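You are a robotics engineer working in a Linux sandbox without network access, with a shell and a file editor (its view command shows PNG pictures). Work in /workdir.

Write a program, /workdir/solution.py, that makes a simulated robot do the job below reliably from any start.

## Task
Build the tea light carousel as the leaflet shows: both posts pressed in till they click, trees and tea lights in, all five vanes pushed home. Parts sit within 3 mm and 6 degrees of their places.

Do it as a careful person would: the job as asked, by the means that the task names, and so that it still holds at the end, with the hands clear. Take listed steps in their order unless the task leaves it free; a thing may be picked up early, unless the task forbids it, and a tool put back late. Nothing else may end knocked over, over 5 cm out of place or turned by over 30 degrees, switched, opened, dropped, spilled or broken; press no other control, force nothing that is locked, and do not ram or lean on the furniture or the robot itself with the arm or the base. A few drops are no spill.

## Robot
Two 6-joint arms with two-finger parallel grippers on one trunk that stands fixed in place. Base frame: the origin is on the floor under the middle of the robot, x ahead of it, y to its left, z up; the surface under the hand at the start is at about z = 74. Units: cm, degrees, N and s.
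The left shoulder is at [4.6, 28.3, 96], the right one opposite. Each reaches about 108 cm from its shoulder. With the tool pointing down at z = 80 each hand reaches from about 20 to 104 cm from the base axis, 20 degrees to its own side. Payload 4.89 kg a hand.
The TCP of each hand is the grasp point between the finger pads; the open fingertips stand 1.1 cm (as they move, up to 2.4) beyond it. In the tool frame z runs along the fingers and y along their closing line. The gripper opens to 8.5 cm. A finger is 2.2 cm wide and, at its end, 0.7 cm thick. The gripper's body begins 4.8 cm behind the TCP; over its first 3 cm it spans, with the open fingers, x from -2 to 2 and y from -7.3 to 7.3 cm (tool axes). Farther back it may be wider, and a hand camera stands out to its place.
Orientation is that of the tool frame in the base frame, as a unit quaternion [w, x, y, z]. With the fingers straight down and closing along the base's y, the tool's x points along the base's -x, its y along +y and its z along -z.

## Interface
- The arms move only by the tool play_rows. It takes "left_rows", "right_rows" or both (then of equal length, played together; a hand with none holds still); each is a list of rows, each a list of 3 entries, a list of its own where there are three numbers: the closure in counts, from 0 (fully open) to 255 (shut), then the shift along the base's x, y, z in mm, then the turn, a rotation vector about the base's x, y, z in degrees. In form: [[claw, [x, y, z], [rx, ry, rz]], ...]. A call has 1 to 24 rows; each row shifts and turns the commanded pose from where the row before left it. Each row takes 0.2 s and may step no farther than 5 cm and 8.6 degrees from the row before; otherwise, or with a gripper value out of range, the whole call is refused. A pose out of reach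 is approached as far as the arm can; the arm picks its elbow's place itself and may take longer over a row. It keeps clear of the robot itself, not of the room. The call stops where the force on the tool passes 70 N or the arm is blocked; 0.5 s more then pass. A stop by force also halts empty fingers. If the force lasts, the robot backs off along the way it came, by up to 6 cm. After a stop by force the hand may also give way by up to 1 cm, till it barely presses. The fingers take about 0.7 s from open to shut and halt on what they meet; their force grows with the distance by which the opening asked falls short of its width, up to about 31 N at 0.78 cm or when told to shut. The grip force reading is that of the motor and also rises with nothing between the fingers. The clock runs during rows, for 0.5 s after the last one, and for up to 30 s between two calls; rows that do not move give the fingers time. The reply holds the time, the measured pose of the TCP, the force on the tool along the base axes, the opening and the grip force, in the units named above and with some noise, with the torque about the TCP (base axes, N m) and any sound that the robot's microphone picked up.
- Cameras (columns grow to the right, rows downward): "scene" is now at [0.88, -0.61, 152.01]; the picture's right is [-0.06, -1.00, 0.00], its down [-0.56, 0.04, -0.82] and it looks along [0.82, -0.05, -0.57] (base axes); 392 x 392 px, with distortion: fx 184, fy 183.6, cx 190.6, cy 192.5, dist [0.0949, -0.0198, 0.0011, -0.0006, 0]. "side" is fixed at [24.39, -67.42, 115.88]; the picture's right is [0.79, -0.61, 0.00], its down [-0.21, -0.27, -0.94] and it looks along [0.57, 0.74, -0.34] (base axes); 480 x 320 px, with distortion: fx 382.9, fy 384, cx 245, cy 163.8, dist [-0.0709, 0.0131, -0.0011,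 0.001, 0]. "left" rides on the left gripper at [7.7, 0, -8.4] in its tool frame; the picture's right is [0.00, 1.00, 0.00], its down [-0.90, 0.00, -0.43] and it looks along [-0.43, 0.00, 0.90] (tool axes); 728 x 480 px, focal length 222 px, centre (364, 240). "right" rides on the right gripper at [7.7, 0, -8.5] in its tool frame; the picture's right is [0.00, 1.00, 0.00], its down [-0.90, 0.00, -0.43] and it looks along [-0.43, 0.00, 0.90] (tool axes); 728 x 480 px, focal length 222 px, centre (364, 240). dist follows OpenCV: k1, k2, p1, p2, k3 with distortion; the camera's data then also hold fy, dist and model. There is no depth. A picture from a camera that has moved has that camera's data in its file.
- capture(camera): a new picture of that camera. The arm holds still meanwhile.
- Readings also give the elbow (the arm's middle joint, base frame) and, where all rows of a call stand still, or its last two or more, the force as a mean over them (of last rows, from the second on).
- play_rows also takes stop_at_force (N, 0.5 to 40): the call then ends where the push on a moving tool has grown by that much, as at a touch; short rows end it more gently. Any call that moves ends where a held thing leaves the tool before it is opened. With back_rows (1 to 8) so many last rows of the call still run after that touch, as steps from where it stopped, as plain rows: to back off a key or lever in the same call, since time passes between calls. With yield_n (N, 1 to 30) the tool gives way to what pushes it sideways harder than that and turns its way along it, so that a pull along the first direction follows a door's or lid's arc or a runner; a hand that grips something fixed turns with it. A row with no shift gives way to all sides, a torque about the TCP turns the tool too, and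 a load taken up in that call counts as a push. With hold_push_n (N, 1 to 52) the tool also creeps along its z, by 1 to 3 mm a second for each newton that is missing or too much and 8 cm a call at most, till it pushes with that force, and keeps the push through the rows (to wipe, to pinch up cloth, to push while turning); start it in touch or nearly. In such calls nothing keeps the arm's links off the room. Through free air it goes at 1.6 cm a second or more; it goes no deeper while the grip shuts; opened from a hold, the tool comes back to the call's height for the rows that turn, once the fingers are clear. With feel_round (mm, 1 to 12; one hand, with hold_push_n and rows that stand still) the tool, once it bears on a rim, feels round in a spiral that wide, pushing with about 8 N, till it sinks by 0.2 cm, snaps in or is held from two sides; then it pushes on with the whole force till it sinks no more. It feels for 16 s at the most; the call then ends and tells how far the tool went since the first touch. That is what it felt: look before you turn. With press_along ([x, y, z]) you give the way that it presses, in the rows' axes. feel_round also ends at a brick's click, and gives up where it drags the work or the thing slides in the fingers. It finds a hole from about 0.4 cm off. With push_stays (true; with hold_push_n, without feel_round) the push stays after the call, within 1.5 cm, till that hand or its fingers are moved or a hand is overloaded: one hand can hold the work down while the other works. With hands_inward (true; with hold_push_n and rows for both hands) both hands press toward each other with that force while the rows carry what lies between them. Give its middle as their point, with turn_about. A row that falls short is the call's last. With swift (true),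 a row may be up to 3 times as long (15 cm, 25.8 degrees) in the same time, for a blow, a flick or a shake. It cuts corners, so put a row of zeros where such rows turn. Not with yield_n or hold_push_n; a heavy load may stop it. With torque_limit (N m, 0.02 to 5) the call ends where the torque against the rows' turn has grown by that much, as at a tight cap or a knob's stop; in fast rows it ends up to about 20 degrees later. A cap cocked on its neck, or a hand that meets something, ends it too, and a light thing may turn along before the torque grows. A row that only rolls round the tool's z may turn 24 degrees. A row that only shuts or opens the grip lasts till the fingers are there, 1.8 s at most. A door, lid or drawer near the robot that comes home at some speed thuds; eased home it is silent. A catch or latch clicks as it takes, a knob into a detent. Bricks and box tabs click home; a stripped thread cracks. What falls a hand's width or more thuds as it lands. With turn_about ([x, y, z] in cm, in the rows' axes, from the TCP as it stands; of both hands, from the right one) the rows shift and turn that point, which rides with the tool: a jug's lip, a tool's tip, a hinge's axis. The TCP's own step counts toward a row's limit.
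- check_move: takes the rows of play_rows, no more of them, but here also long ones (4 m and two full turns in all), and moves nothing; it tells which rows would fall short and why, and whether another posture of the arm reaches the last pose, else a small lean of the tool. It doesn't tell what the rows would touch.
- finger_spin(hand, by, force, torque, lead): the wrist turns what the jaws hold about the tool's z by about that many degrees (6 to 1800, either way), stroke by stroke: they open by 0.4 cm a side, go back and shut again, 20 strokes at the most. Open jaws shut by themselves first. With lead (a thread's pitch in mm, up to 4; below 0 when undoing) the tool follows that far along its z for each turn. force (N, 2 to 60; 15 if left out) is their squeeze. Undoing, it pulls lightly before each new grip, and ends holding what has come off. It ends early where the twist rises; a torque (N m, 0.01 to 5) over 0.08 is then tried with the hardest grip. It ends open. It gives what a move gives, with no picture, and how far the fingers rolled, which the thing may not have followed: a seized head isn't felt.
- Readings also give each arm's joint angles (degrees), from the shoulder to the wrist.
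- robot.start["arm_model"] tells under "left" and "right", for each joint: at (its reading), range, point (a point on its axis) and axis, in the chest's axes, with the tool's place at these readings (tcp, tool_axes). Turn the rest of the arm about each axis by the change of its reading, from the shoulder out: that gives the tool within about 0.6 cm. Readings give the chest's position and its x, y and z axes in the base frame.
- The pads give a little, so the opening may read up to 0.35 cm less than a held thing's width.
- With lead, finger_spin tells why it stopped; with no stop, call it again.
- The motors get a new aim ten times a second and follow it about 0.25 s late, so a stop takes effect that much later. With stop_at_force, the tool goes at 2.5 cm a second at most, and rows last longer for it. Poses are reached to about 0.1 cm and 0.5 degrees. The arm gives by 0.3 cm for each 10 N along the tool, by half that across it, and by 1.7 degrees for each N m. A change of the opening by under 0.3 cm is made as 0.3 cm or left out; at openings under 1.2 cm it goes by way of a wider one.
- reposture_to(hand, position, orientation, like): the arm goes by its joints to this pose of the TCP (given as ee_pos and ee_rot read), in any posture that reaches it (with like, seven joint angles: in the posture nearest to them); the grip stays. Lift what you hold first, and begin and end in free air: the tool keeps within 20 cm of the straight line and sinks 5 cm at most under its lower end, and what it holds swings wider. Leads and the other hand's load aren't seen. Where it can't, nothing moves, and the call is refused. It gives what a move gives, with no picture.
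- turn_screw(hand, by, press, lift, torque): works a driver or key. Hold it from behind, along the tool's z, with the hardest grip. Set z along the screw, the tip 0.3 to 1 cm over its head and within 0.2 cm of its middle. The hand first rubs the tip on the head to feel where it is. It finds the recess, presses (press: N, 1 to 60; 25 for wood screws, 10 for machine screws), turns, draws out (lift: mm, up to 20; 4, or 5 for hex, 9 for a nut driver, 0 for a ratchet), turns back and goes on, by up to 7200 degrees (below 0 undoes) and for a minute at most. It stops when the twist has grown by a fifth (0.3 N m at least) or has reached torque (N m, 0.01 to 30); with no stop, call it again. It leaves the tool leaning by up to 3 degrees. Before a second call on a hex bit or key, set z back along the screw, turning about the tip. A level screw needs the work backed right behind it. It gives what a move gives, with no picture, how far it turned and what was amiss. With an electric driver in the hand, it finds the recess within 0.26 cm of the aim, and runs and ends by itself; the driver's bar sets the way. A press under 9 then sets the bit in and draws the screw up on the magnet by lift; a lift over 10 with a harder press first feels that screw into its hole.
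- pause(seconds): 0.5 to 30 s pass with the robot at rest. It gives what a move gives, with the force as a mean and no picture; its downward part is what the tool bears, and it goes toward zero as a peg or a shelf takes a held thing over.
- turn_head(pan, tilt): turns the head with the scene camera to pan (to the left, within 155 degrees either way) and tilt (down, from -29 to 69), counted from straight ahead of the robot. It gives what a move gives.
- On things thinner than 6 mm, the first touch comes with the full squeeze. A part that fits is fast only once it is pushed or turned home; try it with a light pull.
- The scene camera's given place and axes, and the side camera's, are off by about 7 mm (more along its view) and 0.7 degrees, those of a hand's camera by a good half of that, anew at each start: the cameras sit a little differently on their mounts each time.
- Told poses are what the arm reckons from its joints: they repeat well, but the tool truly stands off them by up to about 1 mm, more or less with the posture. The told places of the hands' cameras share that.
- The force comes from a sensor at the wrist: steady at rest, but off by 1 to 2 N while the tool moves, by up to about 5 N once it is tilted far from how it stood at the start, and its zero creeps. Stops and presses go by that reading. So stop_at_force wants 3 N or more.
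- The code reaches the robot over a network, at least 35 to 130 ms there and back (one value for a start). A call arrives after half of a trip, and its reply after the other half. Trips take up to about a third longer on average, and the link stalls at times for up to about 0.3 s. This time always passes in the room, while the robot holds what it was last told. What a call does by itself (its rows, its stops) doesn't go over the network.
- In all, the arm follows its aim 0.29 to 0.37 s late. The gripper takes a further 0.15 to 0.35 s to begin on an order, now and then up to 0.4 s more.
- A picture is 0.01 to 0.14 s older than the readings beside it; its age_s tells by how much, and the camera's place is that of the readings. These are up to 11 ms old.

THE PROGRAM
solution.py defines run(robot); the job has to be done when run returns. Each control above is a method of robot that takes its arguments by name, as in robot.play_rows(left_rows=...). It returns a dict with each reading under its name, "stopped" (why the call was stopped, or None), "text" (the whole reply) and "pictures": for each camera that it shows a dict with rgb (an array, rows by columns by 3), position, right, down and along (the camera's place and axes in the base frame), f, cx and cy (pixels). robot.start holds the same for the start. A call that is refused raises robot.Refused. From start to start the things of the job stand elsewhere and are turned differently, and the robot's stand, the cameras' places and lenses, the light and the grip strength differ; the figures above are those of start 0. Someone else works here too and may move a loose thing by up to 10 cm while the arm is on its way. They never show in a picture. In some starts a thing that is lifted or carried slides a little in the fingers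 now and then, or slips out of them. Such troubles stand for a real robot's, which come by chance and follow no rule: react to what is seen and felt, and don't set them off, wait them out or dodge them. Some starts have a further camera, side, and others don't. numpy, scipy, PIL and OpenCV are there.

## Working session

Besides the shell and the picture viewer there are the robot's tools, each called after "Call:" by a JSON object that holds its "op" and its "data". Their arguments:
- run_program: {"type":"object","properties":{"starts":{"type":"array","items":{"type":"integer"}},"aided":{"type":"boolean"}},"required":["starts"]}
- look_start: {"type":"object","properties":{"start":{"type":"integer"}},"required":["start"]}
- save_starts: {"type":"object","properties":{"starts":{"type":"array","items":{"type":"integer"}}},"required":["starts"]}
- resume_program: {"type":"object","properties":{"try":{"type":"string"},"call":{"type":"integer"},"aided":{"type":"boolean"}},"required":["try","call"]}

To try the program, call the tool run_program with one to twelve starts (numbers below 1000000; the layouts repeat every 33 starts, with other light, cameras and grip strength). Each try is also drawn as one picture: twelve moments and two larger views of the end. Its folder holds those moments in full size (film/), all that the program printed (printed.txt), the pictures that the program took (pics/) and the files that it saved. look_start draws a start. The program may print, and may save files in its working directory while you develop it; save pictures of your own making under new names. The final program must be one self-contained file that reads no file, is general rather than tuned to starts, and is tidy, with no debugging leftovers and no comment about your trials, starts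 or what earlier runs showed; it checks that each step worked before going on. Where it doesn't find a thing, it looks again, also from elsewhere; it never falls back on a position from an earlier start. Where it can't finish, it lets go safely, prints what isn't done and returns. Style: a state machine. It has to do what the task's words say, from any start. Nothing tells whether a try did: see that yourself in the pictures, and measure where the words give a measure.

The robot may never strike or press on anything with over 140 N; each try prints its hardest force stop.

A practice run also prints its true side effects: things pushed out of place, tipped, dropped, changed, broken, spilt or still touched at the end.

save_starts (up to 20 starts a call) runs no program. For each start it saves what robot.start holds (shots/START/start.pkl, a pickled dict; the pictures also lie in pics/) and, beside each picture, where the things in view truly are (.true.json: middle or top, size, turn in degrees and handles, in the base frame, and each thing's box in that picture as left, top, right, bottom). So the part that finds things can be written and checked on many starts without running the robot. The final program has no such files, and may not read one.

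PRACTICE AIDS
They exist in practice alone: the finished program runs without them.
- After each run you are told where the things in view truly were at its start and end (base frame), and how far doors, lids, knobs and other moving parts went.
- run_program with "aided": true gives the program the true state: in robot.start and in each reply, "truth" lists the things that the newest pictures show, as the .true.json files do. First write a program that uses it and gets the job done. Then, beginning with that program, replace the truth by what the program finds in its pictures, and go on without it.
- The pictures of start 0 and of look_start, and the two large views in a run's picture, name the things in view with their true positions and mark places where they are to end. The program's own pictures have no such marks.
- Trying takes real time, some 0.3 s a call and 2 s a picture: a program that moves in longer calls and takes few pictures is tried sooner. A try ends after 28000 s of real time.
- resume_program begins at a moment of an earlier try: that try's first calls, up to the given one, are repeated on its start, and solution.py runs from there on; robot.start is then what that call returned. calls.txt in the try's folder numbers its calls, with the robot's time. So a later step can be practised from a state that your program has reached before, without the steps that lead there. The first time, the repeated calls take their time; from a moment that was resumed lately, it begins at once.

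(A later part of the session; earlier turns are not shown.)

Call:
{"op": "run_program", "data": {"starts": [3022,3026,3029,3032,3039,3044]}}

```text
start 3022: the program ran to its end; ended at 1276 s after 635 calls; force stops 0; side effects: none; picture: runs/068_start3022/film.png
truly, at the start (base frame, cm): carousel turntable middle [74.4, 24.0, 76.8], turned -90.0 degrees; wooden tree middle [76.5, 39.5, 77.5], turned -144.0 degrees; beeswax tea light middle [62.2, -2.5, 75.3], turned 150.0 degrees; wooden tree middle [78.3, 31.6, 77.5], turned -154.0 degrees; beeswax tea light middle [65.6, -22.8, 75.7], turned -90.0 degrees; carousel bridge middle [67.9, 5.0, 75.4], turned -90.0 degrees; carousel spindle middle [90.4, 31.0, 82.4], turned -90.0 degrees; carousel hub middle [74.3, -12.2, 75.9], turned 151.0 degrees; carousel vane middle [89.7, -12.5, 75.7], turned 0.0 degrees; carousel vane middle [89.7, -19.5, 75.7], turned 0.0 degrees; carousel vane middle [89.7, -26.5, 75.7], turned 0.0 degrees; carousel vane middle [78.7, -19.5, 75.7], turned 0.0 degrees; carousel vane middle [78.7, -26.5, 75.7], turned 0.0 degrees; carousel post middle [90.4, 38.0, 81.7], turned -90.0 degrees; carousel post middle [90.4, 24.0, 81.7], turned -90.0 degrees; carousel project board middle [80.4, 5.0, 75.1], turned -90.0 degrees
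truly, at the end (base frame, cm): carousel turntable middle [83.9, 5.0, 78.6], turned -85.0 degrees; wooden tree middle [83.7, 7.9, 80.5], turned -169.0 degrees; beeswax tea light middle [90.8, 5.0, 77.7], turned 164.0 degrees; wooden tree middle [84.2, 2.1, 80.5], turned 167.0 degrees; beeswax tea light middle [76.9, 5.0, 77.7], turned -77.0 degrees; carousel bridge middle [83.9, 5.0, 88.4], turned -90.0 degrees; carousel spindle middle [83.9, 5.0, 86.2], turned -130.0 degrees; carousel hub middle [83.9, 5.0, 93.4], turned -161.0 degrees; carousel vane middle [83.9, -0.4, 93.2], turned -90.0 degrees; carousel vane middle [78.6, 3.3, 93.1], turned -163.0 degrees; carousel vane middle [80.7, 9.4, 93.1], turned 125.0 degrees; carousel vane middle [89.0, 3.3, 93.2], turned -19.0 degrees; carousel vane middle [87.1, 9.4, 93.2], turned 53.0 degrees; carousel post middle [83.9, -2.2, 82.4], turned -114.0 degrees; carousel post middle [83.9, 12.2, 82.4], turned -102.0 degrees
the carousel is built

start 3026: the program ran to its end; ended at 1713 s after 884 calls; force stops 0; side effects: none; picture: runs/068_start3026/film.png
truly, at the start (base frame, cm): carousel turntable middle [79.4, 29.0, 76.8], turned -90.0 degrees; wooden tree middle [86.3, 52.0, 74.9], turned 162.0 degrees; beeswax tea light middle [69.4, -3.1, 75.7], turned 45.0 degrees; wooden tree middle [87.0, 28.1, 77.5], turned 103.0 degrees; beeswax tea light middle [91.7, -27.5, 75.5], turned -1.0 degrees; carousel bridge middle [72.9, 10.0, 75.4], turned -90.0 degrees; carousel spindle middle [95.4, 36.0, 82.4], turned -90.0 degrees; carousel hub middle [79.3, -6.1, 75.9], turned -84.0 degrees; carousel vane middle [94.7, -7.5, 75.7], turned 0.0 degrees; carousel vane middle [94.7, -14.5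, 75.7], turned 0.0 degrees; carousel vane middle [94.7, -21.5, 75.7], turned 0.0 degrees; carousel vane middle [83.7, -14.5, 75.7], turned 0.0 degrees; carousel vane middle [83.7, -21.5, 75.7], turned 0.0 degrees; carousel post middle [95.4, 43.0, 81.7], turned -90.0 degrees; carousel post middle [95.4, 29.0, 81.7], turned -90.0 degrees; carousel base middle [88.9, 10.0, 76.4], turned -90.0 degrees
truly, at the end (base frame, cm): carousel turntable middle [88.9, 10.0, 78.6], turned -91.0 degrees; wooden tree middle [89.0, 12.9, 80.5], turned 43.0 degrees; beeswax tea light middle [95.7, 10.0, 77.7], turned 56.0 degrees; wooden tree middle [88.9, 7.1, 80.5], turned 84.0 degrees; beeswax tea light middle [82.0, 10.0, 77.7], turned 53.0 degrees; carousel bridge middle [88.9, 10.1, 88.4], turned -90.0 degrees; carousel spindle middle [88.8, 10.1, 86.2], turned -114.0 degrees; carousel hub middle [88.6, 10.2, 93.4], turned 32.0 degrees; carousel vane middle [105.3, 12.6, 74.1], turned 108.0 degrees; carousel vane middle [86.6, 5.3, 93.4], turned -113.0 degrees; carousel vane middle [83.3, 10.7, 92.8], turned 175.0 degrees; carousel vane middle [93.3, 13.1, 93.3], turned 30.0 degrees; carousel vane middle [87.4, 15.5, 92.7], turned 102.0 degrees; carousel post middle [88.9, 2.8, 82.4], turned -9.0 degrees; carousel post middle [88.9, 17.2, 82.4], turned -102.0 degrees
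TRANSPORT: the post slipped out of the fingers
TRANSPORT: the vane slipped out of the fingers
SHOVE: the vane cannot be gripped where it lies
SHOVE: the vane cannot be gripped where it lies
SHOVE: the vane cannot be gripped where it lies
SHOVE: the vane cannot be gripped where it lies
SHOVE: the vane cannot be gripped where it lies
not fitted: vane

start 3029: the program ran to its end; ended at 1217 s after 604 calls; force stops 0; side effects: none; picture: runs/068_start3029/film.png
truly, at the start (base frame, cm): carousel turntable middle [83.4, 15.8, 76.5], turned 89.0 degrees; wooden tree middle [76.1, 31.8, 77.5], turned -135.0 degrees; beeswax tea light middle [63.5, -33.4, 75.7], turned 155.0 degrees; wooden tree middle [77.9, 26.3, 77.5], turned -71.0 degrees; beeswax tea light middle [70.7, -36.7, 75.7], turned -16.0 degrees; carousel bridge middle [67.9, 0.0, 75.4], turned -90.0 degrees; carousel spindle middle [90.4, 26.0, 82.4], turned -90.0 degrees; carousel hub middle [79.0, -18.2, 75.9], turned -171.0 degrees; carousel vane middle [89.7, -17.5, 75.7], turned 0.0 degrees; carousel vane middle [89.7, -24.5, 75.7], turned 0.0 degrees; carousel vane middle [89.7, -31.5, 75.7], turned 0.0 degrees; carousel vane middle [78.7, -24.5, 75.7], turned 0.0 degrees; carousel vane middle [78.7, -31.5, 75.7], turned 0.0 degrees; carousel post middle [90.4, 33.0, 81.7], turned -90.0 degrees; carousel post middle [90.4, 19.0, 81.7], turned -90.0 degrees; carousel project board middle [80.4, 0.0, 75.1], turned -90.0 degrees
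truly, at the end (base frame, cm): carousel turntable middle [83.9, 0.0, 78.6], turned 81.0 degrees; wooden tree middle [83.5, -2.9, 80.5], turned -162.0 degrees; beeswax tea light middle [77.0, 0.0, 77.7], turned 179.0 degrees; wooden tree middle [84.4, 2.8, 80.5], turned -49.0 degrees; beeswax tea light middle [90.7, 0.0, 77.7], turned 8.0 degrees; carousel bridge middle [83.9, 0.1, 88.4], turned -90.0 degrees; carousel spindle middle [83.9, 0.0, 86.2], turned -119.0 degrees; carousel hub middle [83.9, 0.1, 93.4], turned -89.0 degrees; carousel vane middle [83.9, -5.3, 93.3], turned -90.0 degrees; carousel vane middle [78.8, -1.6, 93.2], turned -163.0 degrees; carousel vane middle [80.7, 4.5, 93.1], turned 125.0 degrees; carousel vane middle [89.1, -1.7, 93.2], turned -19.0 degrees; carousel vane middle [87.1, 4.4, 93.1], turned 53.0 degrees; carousel post middle [83.9, -7.2, 82.4], turned -113.0 degrees; carousel post middle [83.9, 7.2, 82.4], turned -102.0 degrees
the carousel is built

start 3032: the program ran to its end; ended at 1301 s after 631 calls; force stops 0; side effects: none; picture: runs/068_start3032/film.png
truly, at the start (base frame, cm): carousel turntable middle [74.2, 26.8, 76.5], turned 75.0 degrees; wooden tree middle [75.3, 39.1, 74.9], turned 68.0 degrees; beeswax tea light middle [62.3, -17.8, 75.4], turned -146.0 degrees; wooden tree middle [83.6, 17.7, 77.5], turned 111.0 degrees; beeswax tea light middle [71.0, -30.9, 75.7], turned -12.0 degrees; carousel bridge middle [62.8, 6.9, 75.2], turned -83.0 degrees; carousel spindle middle [90.4, 26.0, 82.4], turned -90.0 degrees; carousel hub middle [78.3, -14.5, 75.9], turned 144.0 degrees; carousel vane middle [89.7, -17.5, 75.7], turned 0.0 degrees; carousel vane middle [89.7, -24.5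, 75.7], turned 0.0 degrees; carousel vane middle [89.7, -31.5, 75.7], turned 0.0 degrees; carousel vane middle [78.7, -24.5, 75.7], turned 0.0 degrees; carousel vane middle [78.7, -31.5, 75.7], turned 0.0 degrees; carousel post middle [90.4, 33.0, 81.7], turned -90.0 degrees; carousel post middle [90.4, 19.0, 81.7], turned -90.0 degrees; carousel project board middle [80.4, 0.0, 75.1], turned -90.0 degrees
truly, at the end (base frame, cm): carousel turntable middle [83.9, 0.0, 78.6], turned 89.0 degrees; wooden tree middle [83.9, -3.0, 80.5], turned 35.0 degrees; beeswax tea light middle [90.8, 0.1, 77.7], turned -135.0 degrees; wooden tree middle [84.0, 2.8, 80.5], turned 92.0 degrees; beeswax tea light middle [77.0, 0.0, 77.7], turned 12.0 degrees; carousel bridge middle [83.9, 0.1, 88.4], turned -90.0 degrees; carousel spindle middle [83.9, 0.0, 86.2], turned -145.0 degrees; carousel hub middle [83.9, 0.0, 93.4], turned -89.0 degrees; carousel vane middle [83.9, -5.5, 93.2], turned -89.0 degrees; carousel vane middle [78.7, -1.6, 93.2], turned -163.0 degrees; carousel vane middle [87.1, 4.4, 93.2], turned 53.0 degrees; carousel vane middle [89.1, -1.7, 93.2], turned -19.0 degrees; carousel vane middle [80.7, 4.4, 93.2], turned 125.0 degrees; carousel post middle [83.9, -7.2, 82.4], turned -114.0 degrees; carousel post middle [83.9, 7.2, 82.4], turned -102.0 degrees
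the carousel is built

start 3039: the program ran to its end; ended at 1729 s after 822 calls; force stops 0; side effects: none; picture: runs/068_start3039/film.png
truly, at the start (base frame, cm): carousel turntable middle [87.4, 11.9, 76.5], turned 141.0 degrees; wooden tree middle [89.7, 36.3, 74.9], turned -172.0 degrees; beeswax tea light middle [69.7, -37.5, 75.7], turned 143.0 degrees; wooden tree middle [79.2, 22.5, 77.5], turned 79.0 degrees; beeswax tea light middle [86.0, -42.4, 75.6], turned -12.0 degrees; carousel bridge middle [69.7, -0.2, 75.4], turned -92.0 degrees; carousel spindle middle [95.4, 21.0, 82.4], turned -90.0 degrees; carousel hub middle [82.7, -18.5, 75.9], turned 176.0 degrees; carousel vane middle [94.7, -22.5, 75.7], turned 0.0 degrees; carousel vane middle [94.7, -29.5, 75.7], turned 0.0 degrees; carousel vane middle [94.7, -36.5, 75.7], turned 0.0 degrees; carousel vane middle [83.7, -29.5, 75.7], turned 0.0 degrees; carousel vane middle [83.7, -36.5, 75.7], turned 0.0 degrees; carousel post middle [95.4, 28.0, 81.7], turned -90.0 degrees; carousel post middle [95.4, 14.0, 81.7], turned -90.0 degrees
truly, at the end (base frame, cm): carousel turntable middle [88.9, -5.0, 78.6], turned 92.0 degrees; wooden tree middle [89.0, -7.9, 80.5], turned -24.0 degrees; beeswax tea light middle [95.8, -5.0, 77.7], turned 167.0 degrees; wooden tree middle [88.8, -2.1, 80.5], turned 59.0 degrees; beeswax tea light middle [82.0, -4.9, 77.7], turned 29.0 degrees; carousel bridge middle [89.0, -5.0, 88.4], turned -90.0 degrees; carousel spindle middle [88.9, -5.0, 86.2], turned -131.0 degrees; carousel hub middle [88.9, -4.9, 93.4], turned -85.0 degrees; carousel vane middle [89.4, -10.3, 93.3], turned -84.0 degrees; carousel vane middle [83.9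, -6.9, 93.2], turned -159.0 degrees; carousel vane middle [85.4, -0.7, 93.2], turned 130.0 degrees; carousel vane middle [94.2, -6.2, 93.2], turned -15.0 degrees; carousel vane middle [91.8, -0.3, 93.1], turned 57.0 degrees; carousel post middle [88.9, -12.2, 82.4], turned -114.0 degrees; carousel post middle [88.9, 2.2, 82.4], turned -102.0 degrees
PICK: the turntable is no longer there
the carousel is built

start 3044: the program ran to its end; ended at 1401 s after 712 calls; force stops 0; side effects: none; picture: runs/068_start3044/film.png
truly, at the start (base frame, cm): carousel turntable middle [74.4, 19.0, 76.8], turned -90.0 degrees; wooden tree middle [94.9, 35.5, 77.5], turned 58.0 degrees; beeswax tea light middle [64.7, -14.9, 75.7], turned 53.0 degrees; wooden tree middle [83.2, 21.2, 77.5], turned -126.0 degrees; beeswax tea light middle [65.2, -26.3, 75.7], turned 146.0 degrees; carousel bridge middle [66.1, -2.0, 75.4], turned -99.0 degrees; carousel spindle middle [90.4, 26.0, 82.4], turned -90.0 degrees; carousel hub middle [78.4, -16.5, 75.9], turned -90.0 degrees; carousel vane middle [89.7, -17.5, 75.7], turned 0.0 degrees; carousel vane middle [89.7, -24.5, 75.7], turned 0.0 degrees; carousel vane middle [89.7, -31.5, 75.7], turned 0.0 degrees; carousel vane middle [78.7, -24.5, 75.7], turned 0.0 degrees; carousel vane middle [78.7, -31.5, 75.7], turned 0.0 degrees; carousel post middle [90.4, 33.0, 81.7], turned -90.0 degrees; carousel post middle [90.4, 19.0, 81.7], turned -90.0 degrees; carousel project board middle [80.4, 0.0, 75.1], turned -90.0 degrees
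truly, at the end (base frame, cm): carousel turntable middle [83.9, 0.0, 78.6], turned -88.0 degrees; wooden tree middle [83.8, 2.8, 80.5], turned 50.0 degrees; beeswax tea light middle [90.8, -0.1, 77.7], turned 77.0 degrees; wooden tree middle [84.0, -2.9, 80.5], turned -154.0 degrees; beeswax tea light middle [77.0, -0.1, 77.7], turned 170.0 degrees; carousel bridge middle [83.9, 0.0, 88.4], turned -90.0 degrees; carousel spindle middle [83.9, -0.1, 86.2], turned -129.0 degrees; carousel hub middle [83.8, 0.0, 93.4], turned -16.0 degrees; carousel vane middle [78.7, -1.7, 93.2], turned -162.0 degrees; carousel vane middle [83.9, -5.4, 93.2], turned -89.0 degrees; carousel vane middle [89.0, -1.6, 93.2], turned -18.0 degrees; carousel vane middle [80.6, 4.3, 93.1], turned 126.0 degrees; carousel vane middle [86.9, 4.4, 93.2], turned 54.0 degrees; carousel post middle [83.9, -7.2, 82.4], turned -114.0 degrees; carousel post middle [83.9, 7.2, 82.4], turned -102.0 degrees
TRANSPORT: the tree slipped out of the fingers
TRANSPORT: the vane slipped out of the fingers
the carousel is built
```

```bash
cd /workdir; cmp solution.py final_v3.py.txt && echo same; ls runs/068_start3026; cat runs/068_start3026/printed.txt; wc -l runs/068_start3026/calls.txt; ls runs/068_start3026/pics | tail -40
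```

```text
same
calls.txt
film
film.png
pics
printed.txt
solution.py
TRANSPORT: the post slipped out of the fingers
TRANSPORT: the vane slipped out of the fingers
SHOVE: the vane cannot be gripped where it lies
SHOVE: the vane cannot be gripped where it lies
SHOVE: the vane cannot be gripped where it lies
SHOVE: the vane cannot be gripped where it lies
SHOVE: the vane cannot be gripped where it lies
not fitted: vane
884 runs/068_start3026/calls.txt
896_right.json
896_right.png
898_right.json
898_right.png
900_right.json
900_right.png
902_right.json
902_right.png
906_left.json
906_left.png
910_left.json
910_left.png
912_left.json
912_left.png
914_left.json
914_left.png
916_left.json
916_left.png
918_left.json
918_left.png
920_left.json
920_left.png
922_left.json
922_left.png
925_right.json
925_right.png
927_right.json
927_right.png
929_right.json
929_right.png
931_right.json
931_right.png
933_right.json
933_right.png
935_right.json
935_right.png
939_left.json
939_left.png
943_left.json
943_left.png
```

View /workdir/runs/068_start3026/film.png

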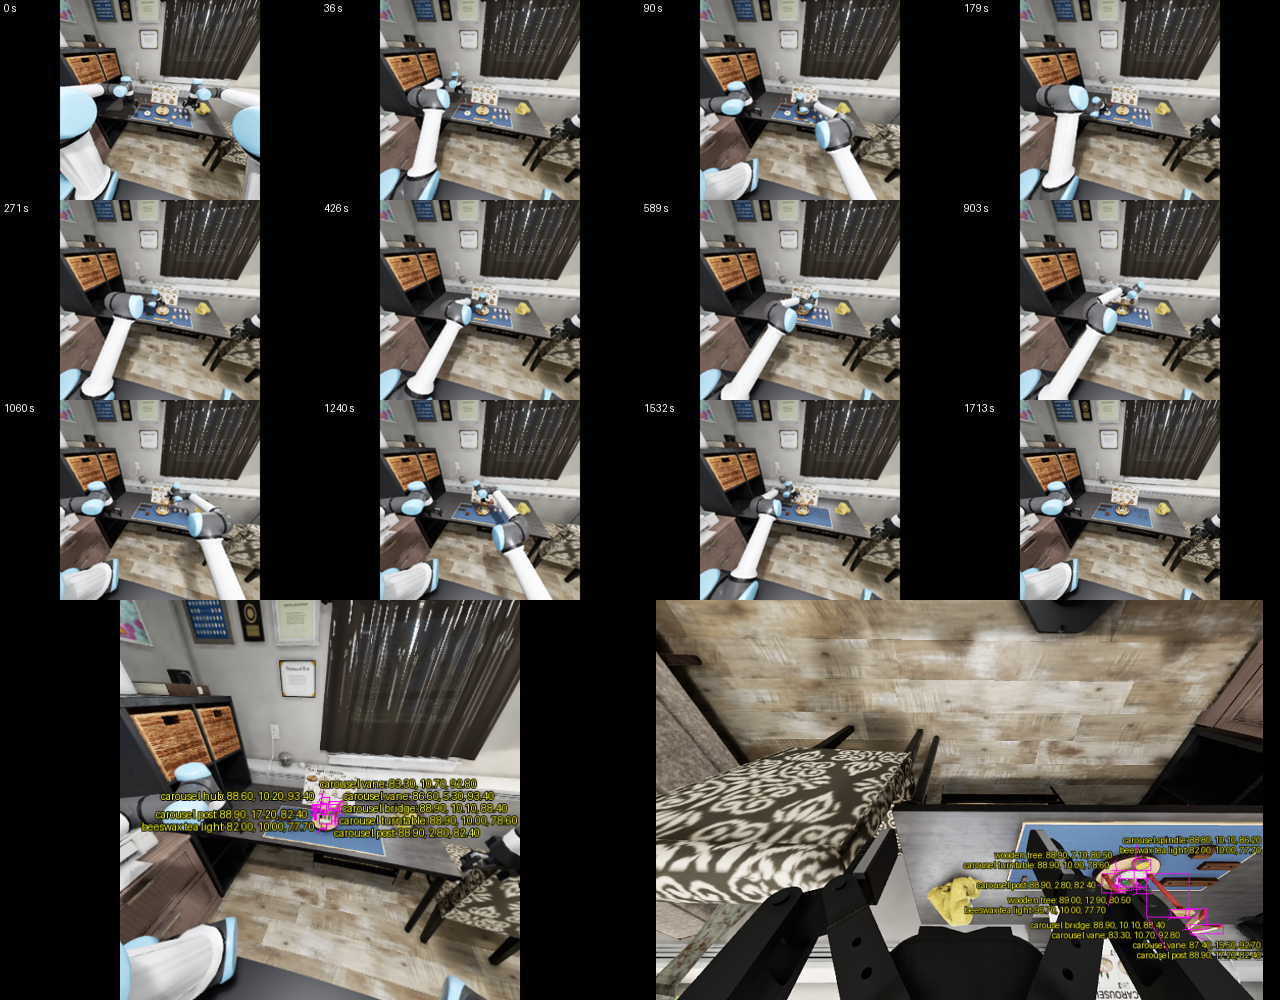

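Call:
{"op": "run_program", "data": {"starts": [4000,4003,4006,4010]}}

```text
start 4000: the program ran to its end; ended at 1207 s after 622 calls; force stops 0; side effects: none; picture: runs/069_start4000/film.png
truly, at the start (base frame, cm): carousel turntable middle [79.9, 27.2, 76.5], turned 117.0 degrees; wooden tree middle [97.3, 45.8, 77.5], turned -70.0 degrees; beeswax tea light middle [62.3, 10.5, 75.4], turned -49.0 degrees; wooden tree middle [73.3, 35.7, 77.5], turned 156.0 degrees; beeswax tea light middle [68.4, -24.0, 75.7], turned 114.0 degrees; carousel bridge middle [68.9, 6.3, 75.4], turned -85.0 degrees; carousel spindle middle [90.4, 36.0, 82.4], turned -90.0 degrees; carousel hub middle [79.2, -4.1, 75.9], turned -112.0 degrees; carousel vane middle [89.7, -7.5, 75.7], turned 0.0 degrees; carousel vane middle [89.7, -14.5, 75.7], turned 0.0 degrees; carousel vane middle [89.7, -21.5, 75.7], turned 0.0 degrees; carousel vane middle [78.7, -14.5, 75.7], turned 0.0 degrees; carousel vane middle [78.7, -21.5, 75.7], turned 0.0 degrees; carousel post middle [90.4, 43.0, 81.7], turned -90.0 degrees; carousel post middle [90.4, 29.0, 81.7], turned -90.0 degrees; carousel base middle [83.9, 10.0, 76.4], turned -90.0 degrees
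truly, at the end (base frame, cm): carousel turntable middle [83.9, 10.0, 78.6], turned 81.0 degrees; wooden tree middle [84.4, 12.8, 80.5], turned -95.0 degrees; beeswax tea light middle [77.0, 10.0, 77.7], turned -47.0 degrees; wooden tree middle [83.5, 7.1, 80.5], turned 129.0 degrees; beeswax tea light middle [90.8, 10.0, 77.7], turned 138.0 degrees; carousel bridge middle [83.9, 10.1, 88.4], turned -90.0 degrees; carousel spindle middle [83.9, 10.0, 86.2], turned -125.0 degrees; carousel hub middle [83.8, 10.0, 93.4], turned -16.0 degrees; carousel vane middle [83.9, 4.7, 93.2], turned -90.0 degrees; carousel vane middle [78.7, 8.3, 93.2], turned -162.0 degrees; carousel vane middle [80.6, 14.4, 93.1], turned 126.0 degrees; carousel vane middle [89.0, 8.4, 93.2], turned -18.0 degrees; carousel vane middle [87.0, 14.5, 93.2], turned 54.0 degrees; carousel post middle [83.9, 2.8, 82.4], turned -113.0 degrees; carousel post middle [83.9, 17.2, 82.4], turned -102.0 degrees
the carousel is built

start 4003: the program ran to its end; ended at 1929 s after 980 calls; force stops 0; side effects: none; picture: runs/069_start4003/film.png
truly, at the start (base frame, cm): carousel turntable middle [86.4, 7.2, 76.5], turned -33.0 degrees; wooden tree middle [78.9, 26.3, 77.5], turned 28.0 degrees; beeswax tea light middle [70.6, -28.5, 75.7], turned -63.0 degrees; wooden tree middle [77.9, 17.2, 77.5], turned 69.0 degrees; beeswax tea light middle [71.2, -44.2, 75.7], turned 155.0 degrees; carousel bridge middle [72.9, -10.0, 75.4], turned -90.0 degrees; carousel spindle middle [95.4, 16.0, 82.4], turned -90.0 degrees; carousel hub middle [80.5, -23.5, 75.9], turned 173.0 degrees; carousel vane middle [94.7, -27.5, 75.7], turned 0.0 degrees; carousel vane middle [94.7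, -34.5, 75.7], turned 0.0 degrees; carousel vane middle [94.7, -41.5, 75.7], turned 0.0 degrees; carousel vane middle [83.7, -34.5, 75.7], turned 0.0 degrees; carousel vane middle [83.7, -41.5, 75.7], turned 0.0 degrees; carousel post middle [95.4, 23.0, 81.7], turned -90.0 degrees; carousel post middle [95.4, 9.0, 81.7], turned -90.0 degrees
truly, at the end (base frame, cm): carousel turntable middle [88.9, -10.0, 78.6], turned -88.0 degrees; wooden tree middle [89.0, -12.9, 80.5], turned -2.0 degrees; beeswax tea light middle [82.0, -9.9, 77.7], turned -51.0 degrees; wooden tree middle [88.8, -7.1, 80.5], turned 65.0 degrees; beeswax tea light middle [95.8, -10.0, 77.7], turned 180.0 degrees; carousel bridge middle [88.9, -9.9, 88.4], turned -90.0 degrees; carousel spindle middle [88.8, -9.9, 86.2], turned -110.0 degrees; carousel hub middle [88.7, -9.8, 93.4], turned 15.0 degrees; carousel vane middle [93.6, -13.5, 78.3], turned -62.0 degrees; carousel vane middle [65.4, 20.3, 0.1], turned 77.0 degrees; carousel vane middle [85.3, -13.9, 93.2], turned -130.0 degrees; carousel vane middle [83.8, -7.7, 92.7], turned 157.0 degrees; carousel vane middle [89.2, -4.4, 92.9], turned 84.0 degrees; carousel post middle [88.9, -17.2, 82.4], turned -114.0 degrees; carousel post middle [88.9, -2.8, 82.4], turned -101.0 degrees
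TRANSPORT: the vane slipped out of the fingers
TRANSPORT: the vane slipped out of the fingers
TRANSPORT: the vane slipped out of the fingers
FIND_SLOT: the vane slipped out of the fingers
CHECK: the vane is not in its place
FIND: the vane is not where it was
SHOVE: the vane cannot be gripped where it lies
FIND: the vane is not where it was
SHOVE: the vane cannot be gripped where it lies
SHOVE: the vane cannot be gripped where it lies
SHOVE: the vane cannot be gripped where it lies
SHOVE: the vane cannot be gripped where it lies
not fitted: vane, vane

start 4006: the program ran to its end; ended at 1241 s after 602 calls; force stops 0; side effects: none; picture: runs/069_start4006/film.png
truly, at the start (base frame, cm): carousel turntable middle [73.0, 25.9, 76.5], turned -124.0 degrees; wooden tree middle [77.8, 36.0, 77.5], turned 86.0 degrees; beeswax tea light middle [65.8, -21.1, 75.7], turned -178.0 degrees; wooden tree middle [78.7, 14.9, 77.5], turned -19.0 degrees; beeswax tea light middle [70.9, -28.1, 75.7], turned 102.0 degrees; carousel bridge middle [64.2, 5.0, 75.4], turned 89.0 degrees; carousel spindle middle [90.4, 26.0, 82.4], turned -90.0 degrees; carousel hub middle [78.4, -16.5, 75.9], turned -90.0 degrees; carousel vane middle [89.7, -17.5, 75.7], turned 0.0 degrees; carousel vane middle [89.7, -24.5, 75.7], turned 0.0 degrees; carousel vane middle [89.7, -31.5, 75.7], turned 0.0 degrees; carousel vane middle [78.7, -24.5, 75.7], turned 0.0 degrees; carousel vane middle [78.7, -31.5, 75.7], turned 0.0 degrees; carousel post middle [90.4, 33.0, 81.7], turned -90.0 degrees; carousel post middle [90.4, 19.0, 81.7], turned -90.0 degrees; carousel project board middle [80.4, 0.0, 75.1], turned -90.0 degrees
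truly, at the end (base frame, cm): carousel turntable middle [83.9, 0.0, 78.6], turned -90.0 degrees; wooden tree middle [83.9, 2.9, 80.5], turned 55.0 degrees; beeswax tea light middle [76.9, 0.0, 77.7], turned -166.0 degrees; wooden tree middle [83.9, -2.9, 80.5], turned -38.0 degrees; beeswax tea light middle [90.7, 0.0, 77.7], turned 114.0 degrees; carousel bridge middle [83.9, 0.1, 88.4], turned 90.0 degrees; carousel spindle middle [83.9, 0.0, 86.2], turned -114.0 degrees; carousel hub middle [83.9, 0.0, 93.4], turned -18.0 degrees; carousel vane middle [83.9, -5.3, 93.3], turned -90.0 degrees; carousel vane middle [78.7, -1.5, 93.2], turned -164.0 degrees; carousel vane middle [80.8, 4.5, 93.2], turned 124.0 degrees; carousel vane middle [89.1, -1.8, 93.2], turned -20.0 degrees; carousel vane middle [87.2, 4.4, 93.1], turned 52.0 degrees; carousel post middle [83.9, -7.2, 82.4], turned -114.0 degrees; carousel post middle [83.9, 7.2, 82.4], turned -102.0 degrees
the carousel is built

start 4010: the program ran to its end; ended at 1383 s after 706 calls; force stops 0; side effects: none; picture: runs/069_start4010/film.png
truly, at the start (base frame, cm): carousel turntable middle [81.9, 17.6, 76.5], turned 47.0 degrees; wooden tree middle [70.3, 31.8, 77.5], turned 95.0 degrees; beeswax tea light middle [64.4, -27.1, 75.7], turned 60.0 degrees; wooden tree middle [72.7, 27.5, 77.5], turned -126.0 degrees; beeswax tea light middle [67.3, -33.1, 75.7], turned -176.0 degrees; carousel bridge middle [62.5, -0.9, 75.1], turned -96.0 degrees; carousel spindle middle [90.4, 26.0, 82.4], turned -90.0 degrees; carousel hub middle [73.1, -17.5, 75.9], turned -42.0 degrees; carousel vane middle [89.7, -17.5, 75.7], turned 0.0 degrees; carousel vane middle [89.7, -24.5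, 75.7], turned 0.0 degrees; carousel vane middle [89.7, -31.5, 75.7], turned 0.0 degrees; carousel vane middle [78.7, -24.5, 75.7], turned 0.0 degrees; carousel vane middle [78.7, -31.5, 75.7], turned 0.0 degrees; carousel post middle [90.4, 33.0, 81.7], turned -90.0 degrees; carousel post middle [90.4, 19.0, 81.7], turned -90.0 degrees; carousel base middle [83.9, 0.0, 76.4], turned -90.0 degrees
truly, at the end (base frame, cm): carousel turntable middle [83.9, 0.0, 78.6], turned 82.0 degrees; wooden tree middle [84.3, 2.8, 80.5], turned 72.0 degrees; beeswax tea light middle [77.0, 0.0, 77.7], turned 83.0 degrees; wooden tree middle [83.5, -2.8, 80.5], turned -156.0 degrees; beeswax tea light middle [90.8, 0.0, 77.7], turned -154.0 degrees; carousel bridge middle [83.8, -0.1, 88.4], turned -90.0 degrees; carousel spindle middle [83.9, 0.0, 86.2], turned -121.0 degrees; carousel hub middle [83.9, -0.1, 93.4], turned 59.0 degrees; carousel vane middle [78.8, -2.0, 93.2], turned -159.0 degrees; carousel vane middle [80.4, 4.2, 93.2], turned 129.0 degrees; carousel vane middle [84.2, -5.4, 93.2], turned -87.0 degrees; carousel vane middle [86.7, 4.5, 93.2], turned 57.0 degrees; carousel vane middle [89.1, -1.3, 93.2], turned -14.0 degrees; carousel post middle [83.9, -7.2, 82.4], turned -114.0 degrees; carousel post middle [83.9, 7.2, 82.4], turned -102.0 degrees
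PICK: the hub is no longer there
the carousel is built
```

```bash
cd /workdir; cmp solution.py final_v3.py.txt && echo same; python3 - <<'E'
import numpy as np
E={
3022:((83.9,5.0),(83.9,5.0),[(83.9,-0.4),(78.6,3.3),(80.7,9.4),(89.0,3.3),(87.1,9.4)]),
3029:((83.9,0.0),(83.9,0.1),[(83.9,-5.3),(78.8,-1.6),(80.7,4.5),(89.1,-1.7),(87.1,4.4)]),
3032:((83.9,0.0),(83.9,0.0),[(83.9,-5.5),(78.7,-1.6),(87.1,4.4),(89.1,-1.7),(80.7,4.4)]),
3039:((88.9,-5.0),(88.9,-4.9),[(89.4,-10.3),(83.9,-6.9),(85.4,-0.7),(94.2,-6.2),(91.8,-0.3)]),
3044:((83.9,0.0),(83.8,0.0),[(78.7,-1.7),(83.9,-5.4),(89.0,-1.6),(80.6,4.3),(86.9,4.4)]),
4000:((83.9,10.0),(83.8,10.0),[(83.9,4.7),(78.7,8.3),(80.6,14.4),(89.0,8.4),(87.0,14.5)]),
4006:((83.9,0.0),(83.9,0.0),[(83.9,-5.3),(78.7,-1.5),(80.8,4.5),(89.1,-1.8),(87.2,4.4)]),
4010:((83.9,0.0),(83.9,-0.1),[(78.8,-2.0),(80.4,4.2),(84.2,-5.4),(86.7,4.5),(89.1,-1.3)]),
}
for k,(b,h,v) in E.items():
    print(k, round(float(np.linalg.norm(np.subtract(h,b))),2), np.round(np.linalg.norm(np.subtract(v,h),axis=1),2))
E
```

```text
same
3022 0.0 [5.4  5.57 5.44 5.38 5.44]
3029 0.1 [5.4  5.38 5.44 5.5  5.36]
3032 0.0 [5.5  5.44 5.44 5.47 5.44]
3039 0.1 [5.42 5.39 5.47 5.46 5.44]
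3044 0.1 [5.38 5.4  5.44 5.36 5.38]
4000 0.1 [5.3  5.38 5.44 5.44 5.52]
4006 0.0 [5.3  5.41 5.46 5.5  5.5 ]
4010 0.1 [5.44 5.54 5.31 5.39 5.34]
```

View /workdir/runs/069_start4003/film.png

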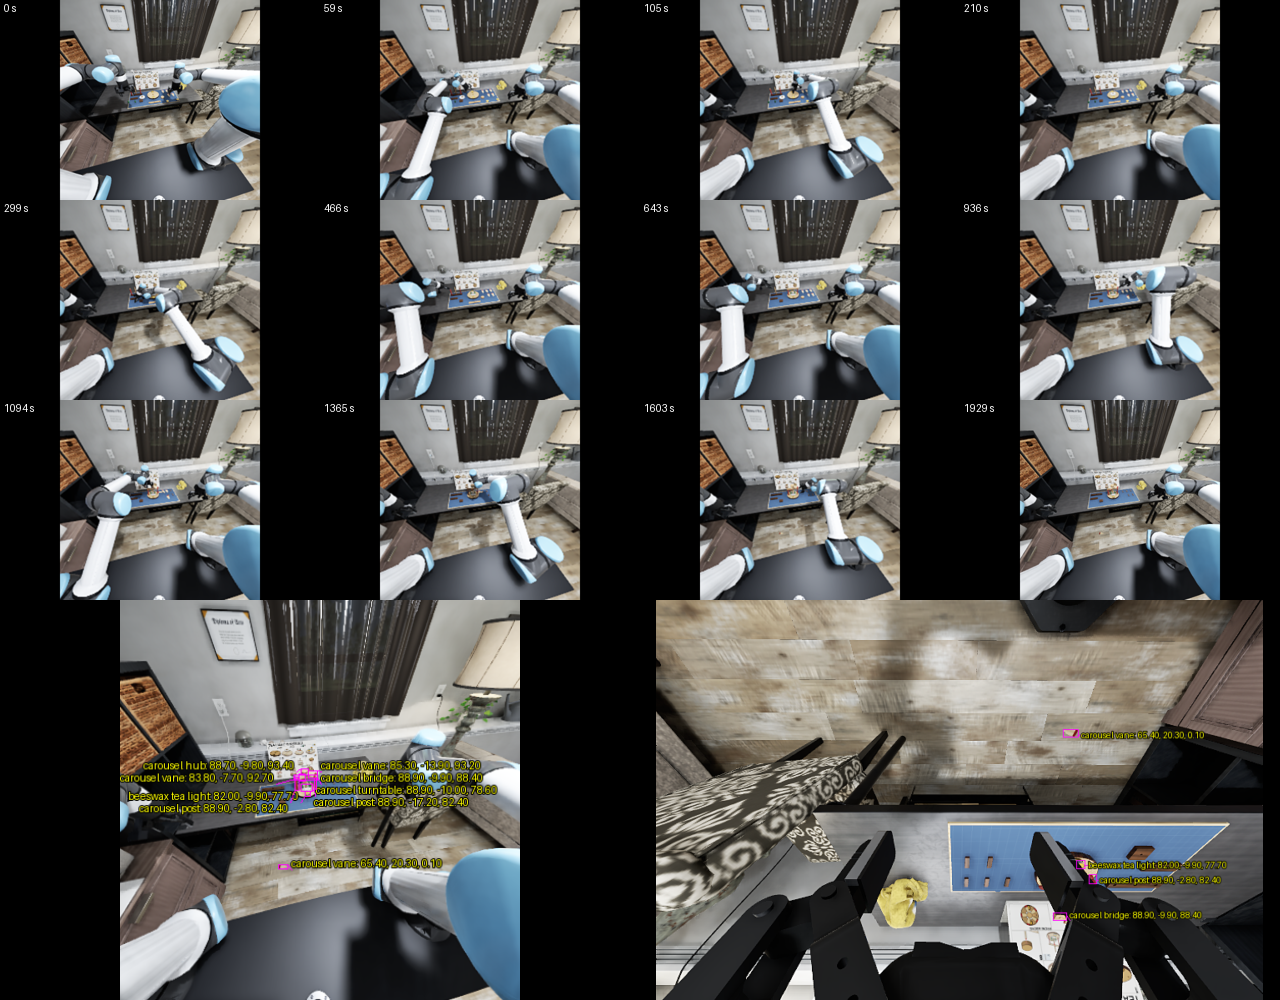

